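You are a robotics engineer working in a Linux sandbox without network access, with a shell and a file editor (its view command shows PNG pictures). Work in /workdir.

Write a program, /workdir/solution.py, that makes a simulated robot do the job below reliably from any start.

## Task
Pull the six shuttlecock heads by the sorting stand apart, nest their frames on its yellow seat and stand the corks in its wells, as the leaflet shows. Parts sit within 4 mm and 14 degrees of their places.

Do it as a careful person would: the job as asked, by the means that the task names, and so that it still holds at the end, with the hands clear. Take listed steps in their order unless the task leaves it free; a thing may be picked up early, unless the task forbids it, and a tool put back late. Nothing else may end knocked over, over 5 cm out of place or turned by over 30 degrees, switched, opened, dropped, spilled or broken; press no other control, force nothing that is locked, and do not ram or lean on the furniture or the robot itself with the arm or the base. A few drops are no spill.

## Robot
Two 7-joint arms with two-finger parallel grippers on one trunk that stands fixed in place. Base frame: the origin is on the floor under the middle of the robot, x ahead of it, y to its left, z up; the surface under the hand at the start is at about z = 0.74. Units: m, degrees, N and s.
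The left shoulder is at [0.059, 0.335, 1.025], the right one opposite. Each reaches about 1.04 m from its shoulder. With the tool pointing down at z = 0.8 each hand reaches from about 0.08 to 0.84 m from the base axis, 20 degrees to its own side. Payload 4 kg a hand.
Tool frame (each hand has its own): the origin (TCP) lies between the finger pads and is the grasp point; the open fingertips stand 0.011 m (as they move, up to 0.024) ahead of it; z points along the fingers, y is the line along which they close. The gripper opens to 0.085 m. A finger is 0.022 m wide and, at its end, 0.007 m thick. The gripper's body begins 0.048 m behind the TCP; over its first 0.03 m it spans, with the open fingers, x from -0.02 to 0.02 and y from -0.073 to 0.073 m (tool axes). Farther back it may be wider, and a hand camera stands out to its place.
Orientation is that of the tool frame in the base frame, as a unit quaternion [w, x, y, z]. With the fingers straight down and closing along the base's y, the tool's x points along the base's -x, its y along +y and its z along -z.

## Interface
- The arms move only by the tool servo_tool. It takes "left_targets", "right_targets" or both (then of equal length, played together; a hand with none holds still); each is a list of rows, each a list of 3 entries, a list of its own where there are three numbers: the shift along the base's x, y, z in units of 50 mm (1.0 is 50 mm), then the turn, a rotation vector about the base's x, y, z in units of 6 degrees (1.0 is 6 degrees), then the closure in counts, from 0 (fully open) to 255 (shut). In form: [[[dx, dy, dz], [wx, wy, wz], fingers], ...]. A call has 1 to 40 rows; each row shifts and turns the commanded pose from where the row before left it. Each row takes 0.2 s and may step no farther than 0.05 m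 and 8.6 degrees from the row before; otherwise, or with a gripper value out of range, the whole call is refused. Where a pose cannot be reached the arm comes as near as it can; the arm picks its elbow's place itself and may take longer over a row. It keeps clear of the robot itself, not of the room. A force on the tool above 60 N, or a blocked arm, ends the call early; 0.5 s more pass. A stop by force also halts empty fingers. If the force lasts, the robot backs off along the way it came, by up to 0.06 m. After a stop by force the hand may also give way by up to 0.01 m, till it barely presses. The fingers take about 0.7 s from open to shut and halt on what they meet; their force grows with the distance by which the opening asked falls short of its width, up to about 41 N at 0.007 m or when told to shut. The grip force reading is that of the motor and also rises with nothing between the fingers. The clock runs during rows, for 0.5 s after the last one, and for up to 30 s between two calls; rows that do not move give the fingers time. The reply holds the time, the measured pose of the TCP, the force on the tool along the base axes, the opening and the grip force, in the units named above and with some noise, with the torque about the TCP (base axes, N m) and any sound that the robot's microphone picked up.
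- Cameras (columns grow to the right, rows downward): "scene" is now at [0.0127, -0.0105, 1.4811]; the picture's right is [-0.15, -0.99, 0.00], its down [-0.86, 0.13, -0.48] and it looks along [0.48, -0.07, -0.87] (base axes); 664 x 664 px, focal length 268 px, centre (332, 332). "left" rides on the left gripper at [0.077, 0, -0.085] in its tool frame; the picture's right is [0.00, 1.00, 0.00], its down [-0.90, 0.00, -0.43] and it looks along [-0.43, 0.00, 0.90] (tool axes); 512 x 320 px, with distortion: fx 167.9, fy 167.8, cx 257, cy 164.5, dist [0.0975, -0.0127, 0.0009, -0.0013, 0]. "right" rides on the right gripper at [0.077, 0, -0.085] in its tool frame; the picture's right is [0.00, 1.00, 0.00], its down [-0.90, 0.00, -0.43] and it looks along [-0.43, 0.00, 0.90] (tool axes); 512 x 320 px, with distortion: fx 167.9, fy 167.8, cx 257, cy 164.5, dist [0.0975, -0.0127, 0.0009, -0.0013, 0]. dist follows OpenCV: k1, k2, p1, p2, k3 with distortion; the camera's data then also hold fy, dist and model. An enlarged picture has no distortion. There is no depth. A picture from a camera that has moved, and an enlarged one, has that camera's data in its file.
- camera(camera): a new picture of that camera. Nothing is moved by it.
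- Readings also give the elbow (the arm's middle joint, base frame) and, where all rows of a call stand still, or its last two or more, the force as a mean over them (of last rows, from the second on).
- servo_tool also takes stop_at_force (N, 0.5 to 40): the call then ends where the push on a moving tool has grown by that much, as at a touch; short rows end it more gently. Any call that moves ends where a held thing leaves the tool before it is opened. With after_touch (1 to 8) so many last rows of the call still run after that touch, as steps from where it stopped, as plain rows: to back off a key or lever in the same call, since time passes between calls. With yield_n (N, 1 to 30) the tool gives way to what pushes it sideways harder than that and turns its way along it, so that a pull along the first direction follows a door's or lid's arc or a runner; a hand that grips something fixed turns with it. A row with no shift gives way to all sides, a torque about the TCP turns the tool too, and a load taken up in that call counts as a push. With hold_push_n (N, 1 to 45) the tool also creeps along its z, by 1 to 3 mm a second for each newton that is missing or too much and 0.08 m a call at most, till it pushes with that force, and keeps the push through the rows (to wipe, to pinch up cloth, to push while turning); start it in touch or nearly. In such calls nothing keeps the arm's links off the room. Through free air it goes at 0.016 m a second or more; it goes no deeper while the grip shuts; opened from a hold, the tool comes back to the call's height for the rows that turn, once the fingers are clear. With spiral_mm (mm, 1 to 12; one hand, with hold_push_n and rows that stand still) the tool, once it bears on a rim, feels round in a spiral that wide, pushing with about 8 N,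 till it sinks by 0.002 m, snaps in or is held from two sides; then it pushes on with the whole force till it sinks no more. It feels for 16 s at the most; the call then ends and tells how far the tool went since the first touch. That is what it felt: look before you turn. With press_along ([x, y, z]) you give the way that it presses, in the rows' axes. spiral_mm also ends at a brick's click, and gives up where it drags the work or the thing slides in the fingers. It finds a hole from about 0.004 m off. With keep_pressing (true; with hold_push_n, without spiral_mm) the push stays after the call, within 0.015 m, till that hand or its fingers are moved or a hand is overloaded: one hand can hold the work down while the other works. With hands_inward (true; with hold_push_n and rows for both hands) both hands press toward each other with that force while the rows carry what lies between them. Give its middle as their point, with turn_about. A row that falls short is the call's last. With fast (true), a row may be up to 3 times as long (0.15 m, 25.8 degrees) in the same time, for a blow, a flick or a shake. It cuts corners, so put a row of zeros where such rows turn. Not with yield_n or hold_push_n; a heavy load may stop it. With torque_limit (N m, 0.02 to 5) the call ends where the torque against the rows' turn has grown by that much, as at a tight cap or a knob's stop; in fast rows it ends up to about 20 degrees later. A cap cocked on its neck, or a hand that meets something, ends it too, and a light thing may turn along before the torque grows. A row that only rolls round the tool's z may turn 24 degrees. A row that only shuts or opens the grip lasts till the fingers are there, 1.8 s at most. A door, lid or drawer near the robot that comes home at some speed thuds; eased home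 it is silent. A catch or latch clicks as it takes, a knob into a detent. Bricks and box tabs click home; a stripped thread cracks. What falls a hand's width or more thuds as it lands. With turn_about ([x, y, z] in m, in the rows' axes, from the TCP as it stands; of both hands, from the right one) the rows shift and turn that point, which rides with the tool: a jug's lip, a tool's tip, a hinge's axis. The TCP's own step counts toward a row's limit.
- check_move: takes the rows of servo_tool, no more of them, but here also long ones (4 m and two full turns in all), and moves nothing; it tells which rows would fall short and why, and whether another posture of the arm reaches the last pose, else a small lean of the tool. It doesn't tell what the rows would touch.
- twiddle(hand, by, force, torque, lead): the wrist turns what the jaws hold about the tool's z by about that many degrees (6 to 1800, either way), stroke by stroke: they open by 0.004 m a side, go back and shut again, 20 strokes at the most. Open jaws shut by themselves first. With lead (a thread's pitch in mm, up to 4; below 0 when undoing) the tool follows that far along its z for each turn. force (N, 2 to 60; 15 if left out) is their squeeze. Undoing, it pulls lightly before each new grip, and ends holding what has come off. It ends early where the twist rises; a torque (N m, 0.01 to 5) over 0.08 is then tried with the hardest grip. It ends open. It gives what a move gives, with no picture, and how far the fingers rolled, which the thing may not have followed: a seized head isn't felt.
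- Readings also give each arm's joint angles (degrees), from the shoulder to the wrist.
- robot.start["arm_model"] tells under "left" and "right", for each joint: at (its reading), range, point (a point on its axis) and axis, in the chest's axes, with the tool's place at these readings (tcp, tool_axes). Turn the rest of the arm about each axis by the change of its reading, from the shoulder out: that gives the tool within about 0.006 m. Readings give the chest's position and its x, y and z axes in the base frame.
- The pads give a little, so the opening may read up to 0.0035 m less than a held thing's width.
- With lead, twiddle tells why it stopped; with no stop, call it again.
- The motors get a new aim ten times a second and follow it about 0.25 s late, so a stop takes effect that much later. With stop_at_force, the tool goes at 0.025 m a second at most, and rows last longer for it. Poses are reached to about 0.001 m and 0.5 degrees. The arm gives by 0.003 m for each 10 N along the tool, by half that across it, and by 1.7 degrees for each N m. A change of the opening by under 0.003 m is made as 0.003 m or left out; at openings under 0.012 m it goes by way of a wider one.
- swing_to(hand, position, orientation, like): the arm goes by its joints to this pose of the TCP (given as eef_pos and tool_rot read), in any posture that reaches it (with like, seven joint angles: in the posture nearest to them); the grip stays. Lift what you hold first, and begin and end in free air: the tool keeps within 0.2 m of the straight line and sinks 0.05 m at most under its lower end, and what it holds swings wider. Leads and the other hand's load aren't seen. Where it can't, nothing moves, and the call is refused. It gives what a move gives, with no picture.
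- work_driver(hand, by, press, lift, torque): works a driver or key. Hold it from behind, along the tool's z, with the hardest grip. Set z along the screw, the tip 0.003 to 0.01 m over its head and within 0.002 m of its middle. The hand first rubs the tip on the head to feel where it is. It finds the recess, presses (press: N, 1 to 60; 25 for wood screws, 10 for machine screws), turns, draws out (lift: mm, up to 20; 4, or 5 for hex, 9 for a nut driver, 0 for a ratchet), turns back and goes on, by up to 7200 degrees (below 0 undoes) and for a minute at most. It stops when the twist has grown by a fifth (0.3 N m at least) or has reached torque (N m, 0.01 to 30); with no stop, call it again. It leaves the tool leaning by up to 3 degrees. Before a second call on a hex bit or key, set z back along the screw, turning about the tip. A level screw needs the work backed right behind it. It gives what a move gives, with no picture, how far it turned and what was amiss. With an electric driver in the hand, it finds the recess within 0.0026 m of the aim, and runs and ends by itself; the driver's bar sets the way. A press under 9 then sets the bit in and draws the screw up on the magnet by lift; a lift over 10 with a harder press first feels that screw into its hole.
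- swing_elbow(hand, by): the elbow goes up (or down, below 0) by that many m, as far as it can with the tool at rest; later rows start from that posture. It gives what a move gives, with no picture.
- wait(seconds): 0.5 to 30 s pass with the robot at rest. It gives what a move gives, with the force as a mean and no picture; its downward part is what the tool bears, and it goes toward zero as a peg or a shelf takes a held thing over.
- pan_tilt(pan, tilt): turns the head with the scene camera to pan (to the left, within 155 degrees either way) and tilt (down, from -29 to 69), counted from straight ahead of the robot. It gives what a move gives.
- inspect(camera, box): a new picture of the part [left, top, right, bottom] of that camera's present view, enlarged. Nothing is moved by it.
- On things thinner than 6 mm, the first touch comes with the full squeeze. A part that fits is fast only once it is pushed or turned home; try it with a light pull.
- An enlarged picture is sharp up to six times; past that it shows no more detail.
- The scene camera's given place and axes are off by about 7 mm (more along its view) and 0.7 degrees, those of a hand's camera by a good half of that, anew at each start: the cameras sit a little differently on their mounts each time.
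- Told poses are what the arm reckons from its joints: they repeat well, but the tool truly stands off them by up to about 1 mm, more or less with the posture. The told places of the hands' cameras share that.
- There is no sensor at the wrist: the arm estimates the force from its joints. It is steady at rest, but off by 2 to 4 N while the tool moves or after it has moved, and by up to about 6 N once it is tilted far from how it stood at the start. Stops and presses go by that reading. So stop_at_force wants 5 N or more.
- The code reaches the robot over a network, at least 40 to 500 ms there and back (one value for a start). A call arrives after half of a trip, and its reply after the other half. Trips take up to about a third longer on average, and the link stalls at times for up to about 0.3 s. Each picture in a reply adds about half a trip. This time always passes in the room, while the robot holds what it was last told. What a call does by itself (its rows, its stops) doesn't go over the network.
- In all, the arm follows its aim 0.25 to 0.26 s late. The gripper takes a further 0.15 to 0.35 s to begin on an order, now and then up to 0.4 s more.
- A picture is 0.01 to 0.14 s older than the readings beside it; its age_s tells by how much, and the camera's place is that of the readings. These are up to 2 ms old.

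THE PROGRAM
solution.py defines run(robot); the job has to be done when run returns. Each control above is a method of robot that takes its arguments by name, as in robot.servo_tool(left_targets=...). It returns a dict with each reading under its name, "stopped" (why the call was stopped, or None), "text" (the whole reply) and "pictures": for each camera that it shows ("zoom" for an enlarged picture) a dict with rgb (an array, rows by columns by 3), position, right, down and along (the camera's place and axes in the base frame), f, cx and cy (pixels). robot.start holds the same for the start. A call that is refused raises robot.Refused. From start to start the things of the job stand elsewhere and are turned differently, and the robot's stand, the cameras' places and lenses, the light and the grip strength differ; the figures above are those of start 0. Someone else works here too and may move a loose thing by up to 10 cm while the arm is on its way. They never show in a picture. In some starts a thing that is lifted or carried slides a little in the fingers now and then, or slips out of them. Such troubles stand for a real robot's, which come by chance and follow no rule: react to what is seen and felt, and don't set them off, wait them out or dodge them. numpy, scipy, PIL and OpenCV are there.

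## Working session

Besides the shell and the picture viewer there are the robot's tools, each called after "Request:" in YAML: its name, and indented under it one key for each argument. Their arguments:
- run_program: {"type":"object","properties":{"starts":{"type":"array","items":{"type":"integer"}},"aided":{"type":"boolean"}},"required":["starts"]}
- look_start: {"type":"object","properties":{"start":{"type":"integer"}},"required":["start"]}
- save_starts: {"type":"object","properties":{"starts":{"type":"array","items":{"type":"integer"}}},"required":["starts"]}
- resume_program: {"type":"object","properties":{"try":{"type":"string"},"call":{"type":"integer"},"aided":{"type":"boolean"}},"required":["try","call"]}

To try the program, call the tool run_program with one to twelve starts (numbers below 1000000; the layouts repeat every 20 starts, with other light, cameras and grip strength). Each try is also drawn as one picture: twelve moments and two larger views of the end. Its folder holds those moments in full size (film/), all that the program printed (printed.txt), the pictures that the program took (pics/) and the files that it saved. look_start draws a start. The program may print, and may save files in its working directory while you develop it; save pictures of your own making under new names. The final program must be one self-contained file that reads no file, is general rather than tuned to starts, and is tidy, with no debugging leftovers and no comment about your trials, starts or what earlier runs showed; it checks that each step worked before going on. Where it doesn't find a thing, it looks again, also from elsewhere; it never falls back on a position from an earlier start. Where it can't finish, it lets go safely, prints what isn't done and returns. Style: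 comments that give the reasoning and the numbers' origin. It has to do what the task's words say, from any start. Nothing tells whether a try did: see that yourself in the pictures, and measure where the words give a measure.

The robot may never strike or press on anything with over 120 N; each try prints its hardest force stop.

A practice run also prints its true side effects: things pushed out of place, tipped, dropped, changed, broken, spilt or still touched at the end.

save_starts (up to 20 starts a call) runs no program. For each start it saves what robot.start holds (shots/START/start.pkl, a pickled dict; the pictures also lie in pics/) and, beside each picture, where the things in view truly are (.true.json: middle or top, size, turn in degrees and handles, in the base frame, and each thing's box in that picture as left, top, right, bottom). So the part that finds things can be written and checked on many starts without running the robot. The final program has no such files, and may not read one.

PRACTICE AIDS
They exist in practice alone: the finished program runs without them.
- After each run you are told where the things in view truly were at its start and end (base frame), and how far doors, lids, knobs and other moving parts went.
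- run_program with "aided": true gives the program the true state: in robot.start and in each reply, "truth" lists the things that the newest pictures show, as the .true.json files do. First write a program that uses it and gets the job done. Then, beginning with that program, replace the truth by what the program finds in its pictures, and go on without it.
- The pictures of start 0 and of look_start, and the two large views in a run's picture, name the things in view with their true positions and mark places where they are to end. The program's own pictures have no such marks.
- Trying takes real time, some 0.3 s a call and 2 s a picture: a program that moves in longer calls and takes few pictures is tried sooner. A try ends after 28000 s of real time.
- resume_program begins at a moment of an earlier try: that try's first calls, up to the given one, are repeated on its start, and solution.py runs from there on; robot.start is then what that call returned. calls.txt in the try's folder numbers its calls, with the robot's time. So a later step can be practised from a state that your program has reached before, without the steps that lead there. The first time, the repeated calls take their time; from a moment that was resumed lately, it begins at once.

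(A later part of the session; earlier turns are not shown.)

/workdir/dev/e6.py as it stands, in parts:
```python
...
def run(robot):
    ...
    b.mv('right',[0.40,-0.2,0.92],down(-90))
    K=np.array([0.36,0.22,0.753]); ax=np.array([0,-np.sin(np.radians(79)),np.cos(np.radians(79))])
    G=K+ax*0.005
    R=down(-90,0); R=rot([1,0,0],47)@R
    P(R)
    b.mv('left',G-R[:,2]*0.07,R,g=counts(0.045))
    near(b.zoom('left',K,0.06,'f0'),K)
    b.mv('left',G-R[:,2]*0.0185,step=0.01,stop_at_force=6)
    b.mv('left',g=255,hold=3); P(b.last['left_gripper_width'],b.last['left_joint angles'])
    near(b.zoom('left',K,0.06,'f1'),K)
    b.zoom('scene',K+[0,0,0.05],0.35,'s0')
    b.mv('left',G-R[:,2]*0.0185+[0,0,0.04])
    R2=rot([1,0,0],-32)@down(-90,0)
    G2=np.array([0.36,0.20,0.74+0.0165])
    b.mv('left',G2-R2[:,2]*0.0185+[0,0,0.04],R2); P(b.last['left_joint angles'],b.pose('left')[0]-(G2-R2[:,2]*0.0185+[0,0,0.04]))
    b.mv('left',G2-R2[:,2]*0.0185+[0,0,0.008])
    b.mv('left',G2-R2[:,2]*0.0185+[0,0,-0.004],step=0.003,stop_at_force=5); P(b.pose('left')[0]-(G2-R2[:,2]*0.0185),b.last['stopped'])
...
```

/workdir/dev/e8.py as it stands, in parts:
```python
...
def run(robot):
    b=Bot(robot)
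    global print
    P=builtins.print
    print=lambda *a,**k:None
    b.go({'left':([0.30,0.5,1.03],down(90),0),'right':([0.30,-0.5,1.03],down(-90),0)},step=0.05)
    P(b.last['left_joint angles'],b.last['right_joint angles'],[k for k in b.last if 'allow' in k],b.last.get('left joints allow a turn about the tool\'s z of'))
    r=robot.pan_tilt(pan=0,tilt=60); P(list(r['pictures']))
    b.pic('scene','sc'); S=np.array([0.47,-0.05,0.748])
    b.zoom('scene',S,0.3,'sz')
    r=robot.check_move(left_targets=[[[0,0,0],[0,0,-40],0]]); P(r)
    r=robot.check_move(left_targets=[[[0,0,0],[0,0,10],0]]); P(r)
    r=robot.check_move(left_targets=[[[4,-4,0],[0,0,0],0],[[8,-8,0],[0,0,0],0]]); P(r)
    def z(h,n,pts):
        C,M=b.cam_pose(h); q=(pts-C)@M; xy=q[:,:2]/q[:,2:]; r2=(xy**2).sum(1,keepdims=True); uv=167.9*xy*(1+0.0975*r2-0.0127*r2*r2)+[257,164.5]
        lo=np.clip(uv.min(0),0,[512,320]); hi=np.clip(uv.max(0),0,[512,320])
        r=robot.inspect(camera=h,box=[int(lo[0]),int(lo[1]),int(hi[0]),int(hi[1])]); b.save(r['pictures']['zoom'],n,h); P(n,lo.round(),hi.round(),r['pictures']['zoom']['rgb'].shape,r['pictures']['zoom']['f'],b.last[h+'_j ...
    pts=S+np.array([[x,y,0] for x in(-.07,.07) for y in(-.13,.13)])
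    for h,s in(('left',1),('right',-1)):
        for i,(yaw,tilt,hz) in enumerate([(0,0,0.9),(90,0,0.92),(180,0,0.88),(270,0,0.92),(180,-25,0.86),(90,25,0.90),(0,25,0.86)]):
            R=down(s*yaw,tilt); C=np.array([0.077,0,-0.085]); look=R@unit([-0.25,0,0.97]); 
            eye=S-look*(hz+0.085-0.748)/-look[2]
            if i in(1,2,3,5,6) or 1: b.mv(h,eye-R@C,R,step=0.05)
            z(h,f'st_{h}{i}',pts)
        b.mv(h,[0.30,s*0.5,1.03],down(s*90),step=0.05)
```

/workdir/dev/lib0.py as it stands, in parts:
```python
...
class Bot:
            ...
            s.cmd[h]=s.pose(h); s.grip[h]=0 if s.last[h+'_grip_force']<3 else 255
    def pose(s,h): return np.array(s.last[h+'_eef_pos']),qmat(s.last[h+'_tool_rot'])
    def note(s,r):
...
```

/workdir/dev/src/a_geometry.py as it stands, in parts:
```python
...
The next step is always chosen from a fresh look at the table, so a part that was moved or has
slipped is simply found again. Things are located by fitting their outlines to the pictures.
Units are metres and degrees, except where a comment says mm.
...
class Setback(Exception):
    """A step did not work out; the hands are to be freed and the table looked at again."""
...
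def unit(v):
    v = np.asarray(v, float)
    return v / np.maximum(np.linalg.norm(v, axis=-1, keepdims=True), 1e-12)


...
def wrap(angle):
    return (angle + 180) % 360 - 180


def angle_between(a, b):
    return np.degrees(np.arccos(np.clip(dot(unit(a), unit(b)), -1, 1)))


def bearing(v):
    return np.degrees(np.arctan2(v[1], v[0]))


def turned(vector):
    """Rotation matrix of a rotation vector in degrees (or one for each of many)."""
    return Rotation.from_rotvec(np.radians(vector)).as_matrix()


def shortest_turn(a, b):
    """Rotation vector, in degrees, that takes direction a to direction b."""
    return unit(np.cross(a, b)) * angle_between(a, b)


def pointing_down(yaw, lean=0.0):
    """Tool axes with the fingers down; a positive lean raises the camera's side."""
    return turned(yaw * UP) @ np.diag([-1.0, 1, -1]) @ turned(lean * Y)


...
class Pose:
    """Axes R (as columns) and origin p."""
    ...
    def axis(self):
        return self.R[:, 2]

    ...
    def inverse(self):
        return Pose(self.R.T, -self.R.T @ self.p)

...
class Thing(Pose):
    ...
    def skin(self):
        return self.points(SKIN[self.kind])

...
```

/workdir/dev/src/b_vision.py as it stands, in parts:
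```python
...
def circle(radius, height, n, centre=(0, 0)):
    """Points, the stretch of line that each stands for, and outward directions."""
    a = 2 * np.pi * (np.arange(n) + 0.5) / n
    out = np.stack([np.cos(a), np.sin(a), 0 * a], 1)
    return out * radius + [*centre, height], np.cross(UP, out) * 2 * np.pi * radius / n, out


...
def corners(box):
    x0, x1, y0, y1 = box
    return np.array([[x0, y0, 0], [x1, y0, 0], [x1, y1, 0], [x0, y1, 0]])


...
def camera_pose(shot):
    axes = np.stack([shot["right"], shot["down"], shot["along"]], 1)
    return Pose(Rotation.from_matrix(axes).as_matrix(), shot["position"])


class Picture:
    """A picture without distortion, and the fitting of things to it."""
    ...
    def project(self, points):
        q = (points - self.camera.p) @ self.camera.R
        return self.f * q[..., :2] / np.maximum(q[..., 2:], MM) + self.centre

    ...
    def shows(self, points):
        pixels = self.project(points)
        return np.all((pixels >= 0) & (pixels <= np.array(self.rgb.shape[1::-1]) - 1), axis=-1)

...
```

```bash
cd /workdir/dev/src; cat > c_robot.py <<'EOF'
# ------------------------------------------------------------------------------------- robot

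SHOULDER = {hand: np.array([0.059, side * 0.335, 1.025]) for hand, side in SIDE.items()}
UPPER_ARM, FOREARM, WRIST_TO_TCP = 0.421, 0.314, 0.310      # from robot.start["arm_model"]
FULL_OPENING = 0.085
LEANS = (-48, 60)     # beyond these the camera, or the box opposite it, nears the table


def fingertip(width):
    """How far the tips stand ahead of the TCP: 11 mm when open, and they swing on 57 mm links."""
    return 0.011 + 0.057 * (np.sqrt(1 - (width / 0.114 - 0.094) ** 2) - 0.759)


def hand_skin(width, opening):
    """Points on a hand whose fingers move between this width and this opening."""
    inner, outer, tip = width / 2 / MM, opening / 2 / MM, fingertip(width) / MM
    # Boxes in mm as x from, to; y from, to (mirrored); z from, to; spacing of the points.
    # They are measured on pictures of the hand; all but the fingers have 2 to 5 mm to spare.
    boxes = [(-11, 11, inner, outer + 7, tip - 7, tip, 4),
             (-11, 11, inner, outer + 13, -20, tip - 7, 6),
             (-22, 22, inner, outer + 37, -48, -20, 10),
             (-24, 24, 0, 75, -96, -48, 14), (-42, 42, 0, 42, -134, -96, 14),
             (-58, -24, 0, 24, -125, -80, 12), (42, 106, 0, 20, -134, -80, 12),
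             (-60, 88, 0, 60, -320, -134, 30)]
    points = []
    for *limits, spacing in boxes:
        ticks = [np.linspace(a, b, int((b - a) / spacing) + 2)
                 for a, b in zip(limits[::2], limits[1::2])]
        grid = np.stack(np.meshgrid(*ticks), -1).reshape(-1, 3)
        points.append(grid[np.any((grid == limits[::2]) | (grid == limits[1::2]), axis=1)])
    points = np.vstack(points) * MM
    return np.vstack([points, points * [1, -1, 1]])


def attitude(tool):
    """The tool's lean, as a rotation vector from straight down, and its yaw before that lean."""
    lean = shortest_turn(-UP, tool.axis)
    return lean, bearing(-turned(-lean) @ tool.R[:, 0])


def shoulder_to_wrist(hand, tool):
    return tool.p - WRIST_TO_TCP * tool.axis - SHOULDER[hand]


def twist(hand, tool):
    """Yaw from the last joint's middle, where the camera faces away from the shoulder."""
    return wrap(attitude(tool)[1] - bearing(shoulder_to_wrist(hand, tool)) - 180)


def strain(hand, tool):
    """How near a pose is to the arm's limits: under 1 is easy, infinite is out of reach."""
    span = shoulder_to_wrist(hand, tool)
    length, along = np.linalg.norm(span), unit(span)
    if not 0.28 < length < 0.71:        # the elbow's range, less a margin
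        return np.inf
    foot = (UPPER_ARM ** 2 - FOREARM ** 2 + length ** 2) / (2 * length)
    elbow = foot * along + np.sqrt(UPPER_ARM ** 2 - foot ** 2) * unit(UP - along * along[2])
    bend = angle_between(span - elbow, tool.axis)
    if bend > 112:                      # the wrist bends to 117 degrees
        return np.inf
    return ((length - 0.49) / 0.17) ** 4 + ((bend - 62) / 45) ** 4 + (twist(hand, tool) / 170) ** 4


class Rig:
    """The robot's arms and cameras, in terms of poses and pictures."""

    def __init__(self, robot):
        self.robot, self.reading = robot, robot.start
        self.opening = dict.fromkeys(SIDE, FULL_OPENING)
        self.lens = dict(robot.start["pictures"])
        self.mount = {hand: self.pose(hand).inverse() @ camera_pose(self.lens[hand])
                      for hand in SIDE}
        self.correction = dict.fromkeys(self.lens, Pose(np.eye(3), np.zeros(3)))

    def pose(self, hand):
        w, x, y, z = self.reading[hand + "_tool_rot"]
        return Pose(Rotation.from_quat([x, y, z, w]).as_matrix(), self.reading[hand + "_eef_pos"])

    def width(self, hand):
        return self.reading[hand + "_gripper_width"]

    def turn_head(self, pan, tilt):
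        self.reading = self.robot.pan_tilt(pan=pan, tilt=tilt)
        self.lens["scene"] = self.robot.camera(camera="scene")["pictures"]["scene"]
        return Picture(self.lens["scene"], self.correction["scene"])

    def box_around(self, camera, points):
        """The part of a camera's view that holds these points, and whether all of them fit."""
        lens = self.lens[camera]
        place = self.pose(camera) @ self.mount[camera] if camera in SIDE else camera_pose(lens)
        q = (place @ self.correction[camera]).inverse().points(points)
        xy = q[:, :2] / np.maximum(q[:, 2:], 0.02)
        r2, (k1, k2) = np.minimum(dot(xy, xy), 3)[:, None], lens.get("dist", (0, 0))[:2]
        pixels = lens["f"] * xy * (1 + k1 * r2 + k2 * r2 * r2) + [lens["cx"], lens["cy"]]
        size = np.array(lens["rgb"].shape[1::-1])
        low = np.clip(pixels.min(0), 0, size - 20)
        return [int(v) for v in (*low, *np.clip(pixels.max(0), low + 20, size))]

    def look(self, camera, centre, radius):
        """An enlarged picture of the ball with this centre and radius."""
        return self.look_over(camera, centre + radius * np.vstack([np.eye(3), -np.eye(3)]))

    def look_over(self, camera, points):
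        reply = self.robot.inspect(camera=camera, box=self.box_around(camera, points))
        return Picture(reply["pictures"]["zoom"], self.correction[camera])

    def sweep(self, hand, start, goal, step=0.04, turn=8.0):
        """Poses on the straight way from start to goal, turning the way the last joint can."""
        (lean, yaw), (goal_lean, goal_yaw) = attitude(start), attitude(goal)
        wound = twist(hand, start)
        joint = self.reading[hand + "_joint angles"][6] * -SIDE[hand]
        if abs(wound) > 130 and wound * joint < 0:      # past half a turn: the joint tells
            wound -= 360 * np.sign(wound)
        by = wrap(goal_yaw - yaw)
        wound += by - wrap(bearing(shoulder_to_wrist(hand, goal))
                           - bearing(shoulder_to_wrist(hand, start)))
        if abs(wound) > 185 and abs(by) + np.linalg.norm(goal.p - start.p) / 0.005 > 20:
            by -= 360 * np.sign(wound)
        n = int(max(np.linalg.norm(goal.p - start.p) / step,
                    (abs(by) + np.linalg.norm(goal_lean - lean)) / turn)) + 1
        return [Pose(turned(lean + t * (goal_lean - lean)) @ pointing_down(yaw + t * by),
                     start.p + t * (goal.p - start.p)) for t in np.arange(1, n + 1) / n]

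    def through(self, hand, route, **pace):
        """Poses along a route, with a pause at each corner so that it is not cut."""
        poses, here = [], self.pose(hand)
        for goal in route:
            poses += poses[-1:] + self.sweep(hand, here, goal, **pace)
            here = goal
        return poses

    def rows(self, hand, poses):
        # Counting from the measured pose each time takes out what the arm fell short by.
        fingers = 255 * (1 - self.opening[hand] / FULL_OPENING)
        return [[((b.p - a.p) / 0.05).tolist(),
                 (np.degrees(Rotation.from_matrix(b.R @ a.R.T).as_rotvec()) / 6).tolist(), fingers]
                for a, b in zip([self.pose(hand)] + poses, poses)]

    def can_follow(self, hand, route):
        rows = self.rows(hand, self.through(hand, route, step=0.1, turn=20))
        return "fall short" not in self.robot.check_move(**{hand + "_targets": rows})["text"]

    def play(self, hand, poses, **options):
        """Runs through the poses; returns why it was stopped, or None."""
        rows = self.rows(hand, poses)
        for first in range(0, len(rows), 40):
            self.reading = self.robot.servo_tool(**{hand + "_targets": rows[first:first + 40]},
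                                                 **options)
            if self.reading["stopped"]:
                return self.reading["stopped"]
        return None

    def move(self, hand, route, **pace):
        """Follows a route through free air and makes sure of having arrived."""
        for legs in (route, route[-1:]):
            stopped = self.play(hand, self.through(hand, legs, **pace))
            if stopped:
                raise Setback(f"the {hand} hand was stopped: {stopped}")
            error = route[-1].inverse() @ self.pose(hand)
            if np.linalg.norm(error.p) < 4 * MM and np.trace(error.R) > 2.997:      # 3 degrees
                return
        raise Setback(f"the {hand} hand fell short of its pose")

    def feel(self, hand, goal, force, slow=0.0):
        """Moves straight to the goal, the last `slow` metres at 10 mm/s; True if it touched.

        The force is only estimated from the joints, so a stop counts as a touch only if a
        second attempt gets no farther.
        """
        last_stop = None
        for _ in range(5):
            here = self.pose(hand)
            left = np.linalg.norm(goal.p - here.p)
            change = Pose(goal.R, goal.p + unit(here.p - goal.p) * min(slow, left))
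            poses = self.sweep(hand, here, change, step=0.01)
            poses += self.sweep(hand, change, goal, step=0.002)
            stopped = self.play(hand, poses, stop_at_force=force)
            if not stopped:
                return False
            if "force" not in stopped and "touch" not in stopped:
                raise Setback(f"the {hand} hand was stopped: {stopped}")
            stop = self.pose(hand).p
            if last_stop is not None and np.linalg.norm(stop - last_stop) < 1.5 * MM:
                break
            last_stop = stop
        return True

    def set_fingers(self, hand, opening):
        self.opening[hand] = opening
        self.play(hand, [self.pose(hand)] * 2)


# ------------------------------------------------------------------------------------- table

def disc(radius):
    size = 2 * int(round(radius / Table.CELL)) + 1
    return cv2.getStructuringElement(cv2.MORPH_ELLIPSE, (size, size))


def grown(mask, radius):
    return cv2.dilate(np.uint8(mask), disc(radius)) > 0


def opened(mask, radius):
    """What is left of a mask without the parts that a disc of this radius does not fit into."""
    return cv2.morphologyEx(np.uint8(mask), cv2.MORPH_OPEN, disc(radius)) > 0


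def distance_within(mask):
    return cv2.distanceTransform(np.uint8(np.pad(mask, 1)), cv2.DIST_L2, 5)[1:-1, 1:-1] * Table.CELL


class Table:
    """A map of the table from the scene camera: what is free, and how high the rest stands."""

    CELL = 0.002
    LEVEL = TABLE + 0.013       # mapped at the height of a lying part's axis
    CELLS = np.stack(np.meshgrid(np.arange(0.1, 1.0, CELL), np.arange(-0.75, 0.75, CELL), LEVEL,
                                 indexing="ij"), -1)[:, :, 0]
    CLUTTER = 0.08              # taken for anything unknown; the cones are the tallest, 0.07
    LEAFLET_SLOPE, LEAFLET_HEIGHT = np.tan(np.radians(63)), 0.28        # it leans back by 30 degrees

    def __init__(self, picture, stand):
        self.picture, self.stand = picture, stand
        rgb = cv2.remap(cv2.GaussianBlur(np.float32(picture.rgb), (0, 0), 0.7),
                        np.float32(picture.project(self.CELLS)), None, cv2.INTER_LINEAR)
        light = rgb.mean(-1) + 10
        greenness = (rgb[..., 1] - rgb[..., ::2].max(-1)) / light
        self.green = greenness > 0.5 * np.median(greenness[greenness > 0.08])
        _, labels, boxes, _ = cv2.connectedComponentsWithStats(np.uint8(opened(self.green, 0.01)))
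        self.top = self.hull(np.argwhere(labels == 1 + np.argmax(boxes[1:, cv2.CC_STAT_AREA])))
        plate = stand.points(MM * corners(PLATE))
        self.plate = self.hull(self.index(plate))
        rims = stand.points(MM * np.vstack([circle(WELL_OUTSIDE, WELL_HEIGHT, 12, well)[0]
                                            for well in WELLS]))
        self.busy = self.top & ~self.green & ~self.shadow(
            np.vstack([plate, plate - PLATE_HEIGHT * MM * UP, rims]))
        pale = (np.ptp(rgb, axis=-1) < 0.22 * light) & (light > 0.8 * np.median(light[self.green]))
        # No part is as much as 50 mm across and solid.
        bulky = grown(opened(~self.green & ~self.plate, 0.025), 0.006)
        self.paper = opened(self.busy & bulky & pale, 0.006)
        self.pale = self.busy & ~bulky & pale & (distance_within(self.top) > 0.006)
        self.fixed = self.free = None

    def index(self, points):
        cells = np.rint((points[..., :2] - self.CELLS[0, 0, :2]) / self.CELL).astype(int)
        return np.clip(cells, 0, np.array(self.CELLS.shape[:2]) - 1)

    def value(self, layer, points):
        cells = self.index(points)
        return layer[cells[..., 0], cells[..., 1]]

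    def hull(self, cells):
        mask = np.zeros(self.CELLS.shape[:2], np.uint8)
        return cv2.fillConvexPoly(mask, cv2.convexHull(np.int32(cells[:, ::-1])), 1) > 0

    def shadow(self, points):
        """The cells that these points hide from the camera, with 4 mm for blur."""
        eye = self.picture.camera.p
        cast = eye + (points - eye) * (self.LEVEL - eye[2]) / (points[:, 2:] - eye[2])
        return grown(self.hull(self.index(cast)), 0.004)

    def explain(self, part):
        hidden = self.shadow(part.skin)
        self.busy &= ~hidden
        self.pale &= ~hidden

    def settle(self):
        """Takes all that is still unexplained for an obstacle."""
        clutter = grown(opened(self.busy, 0.004), 0.005)
        behind = np.cumsum(np.maximum.accumulate(self.paper, axis=0), axis=0) * self.CELL
        ramp = np.minimum(behind * self.LEAFLET_SLOPE, self.LEAFLET_HEIGHT)
        # A leaflet that stands askew also leans sideways, by up to 40 mm at its top.
        ramp = cv2.dilate(np.float32(ramp), np.ones((3, 21), np.uint8))
        local = self.stand.inverse().points(self.CELLS)[..., :2] / MM
        stand = grown(self.plate, 0.002) * PLATE_HEIGHT
        for centre, radius, height in [((0, 0), SEAT_RADIUS, SEAT_HEIGHT),
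                                       *((well, WELL_OUTSIDE, WELL_HEIGHT) for well in WELLS)]:
            stand[np.linalg.norm(local - centre, axis=-1) < radius + 2] = PLATE_HEIGHT + height
        unseen = ~self.picture.shows(self.CELLS)
        self.fixed = TABLE + np.maximum.reduce([ramp, (clutter | unseen) * self.CLUTTER, stand * MM])
        self.free = self.top & (self.fixed == TABLE)

    def heights(self, parts):
        """Height of everything in each cell, with 3 mm to spare around these parts."""
        tops = np.zeros(self.fixed.shape, np.float32)
        for part in parts:
            np.maximum.at(tops, tuple(self.index(part.skin).T), part.skin[:, 2])
        return np.maximum(self.fixed, cv2.dilate(tops, disc(0.004)))


EOF
cat > d_job.py <<'EOF'
# --------------------------------------------------------------------------------------- job

SEEN = 0.45           # share of its outline that a part must show to be believed
PLAY = 0.012          # the fingers open this much wider than a part; it is located to 2 mm
MEETING_TILT = 42     # the head's tilt for the pull: both hands then lean about equally


def grip_site(part):
    """Where along its axis a part is gripped, and how wide it is there."""
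    if part.kind == "frame":
        # By the ring, unless that lies on the table; then by the disc above the stem.
        return (0.008, 0.026) if part.rest == 180 else (0.038, 0.039)
    return (0.012 if part.kind == "head" else 0.0165), 0.026


def holding(held, tilt, yaw):
    """Tool axes at this yaw that give a held part this tilt; None if that needs too much lean."""
    angle = np.degrees(np.arctan2(held.axis[0], -held.axis[2]))
    lean = angle - np.copysign(tilt, angle)
    if not LEANS[0] <= lean <= LEANS[1]:
        return None
    R = pointing_down(yaw, lean)
    return R if tilt else turned(shortest_turn(R @ held.axis, UP)) @ R


class Sorter:
    def __init__(self, robot):
        self.rig = Rig(robot)
        self.stand = self.table = self.heights = self.ceiling = None
        self.loose = []                     # parts on the table
        self.nested = []                    # frames on the seat, from the bottom up
        self.wells = [None] * COUNT         # the cork in each well
        self.held = {}                      # hand: its part, in the tool's axes
        self.setbacks = 0                   # since the last step that worked
        self.random = np.random.default_rng(0)

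    # ---- finding things

    def find_stand(self):
        for pan, tilt in ((0, 60), (30, 55), (-30, 55), (0, 40)):
            self.stand = self.rig.turn_head(pan, tilt).find_stand()
            if self.stand:
                return self.calibrate({})
        raise Setback("the stand is nowhere to be seen")

    def calibrate(self, views):
        """Finds the stand's place together with the mounting errors of the cameras.

        The stand is level and lies on the table; seen from two sides by the same hand, an error
        of the mounting shifts it in opposite directions. The scene camera follows from that.
        """
        plate = MM * corners(PLATE)
        marks = np.vstack([plate, plate + WELL_HEIGHT * MM * UP])
        views.setdefault("scene", [(self.rig.look_over("scene", self.stand.points(marks)), None)])
        views["scene"] = [(picture, picture.find_stand() or self.stand)
                          for picture, _ in views["scene"]]

    def survey(self):
        pass
EOF
echo
```

```text
(no output)
```

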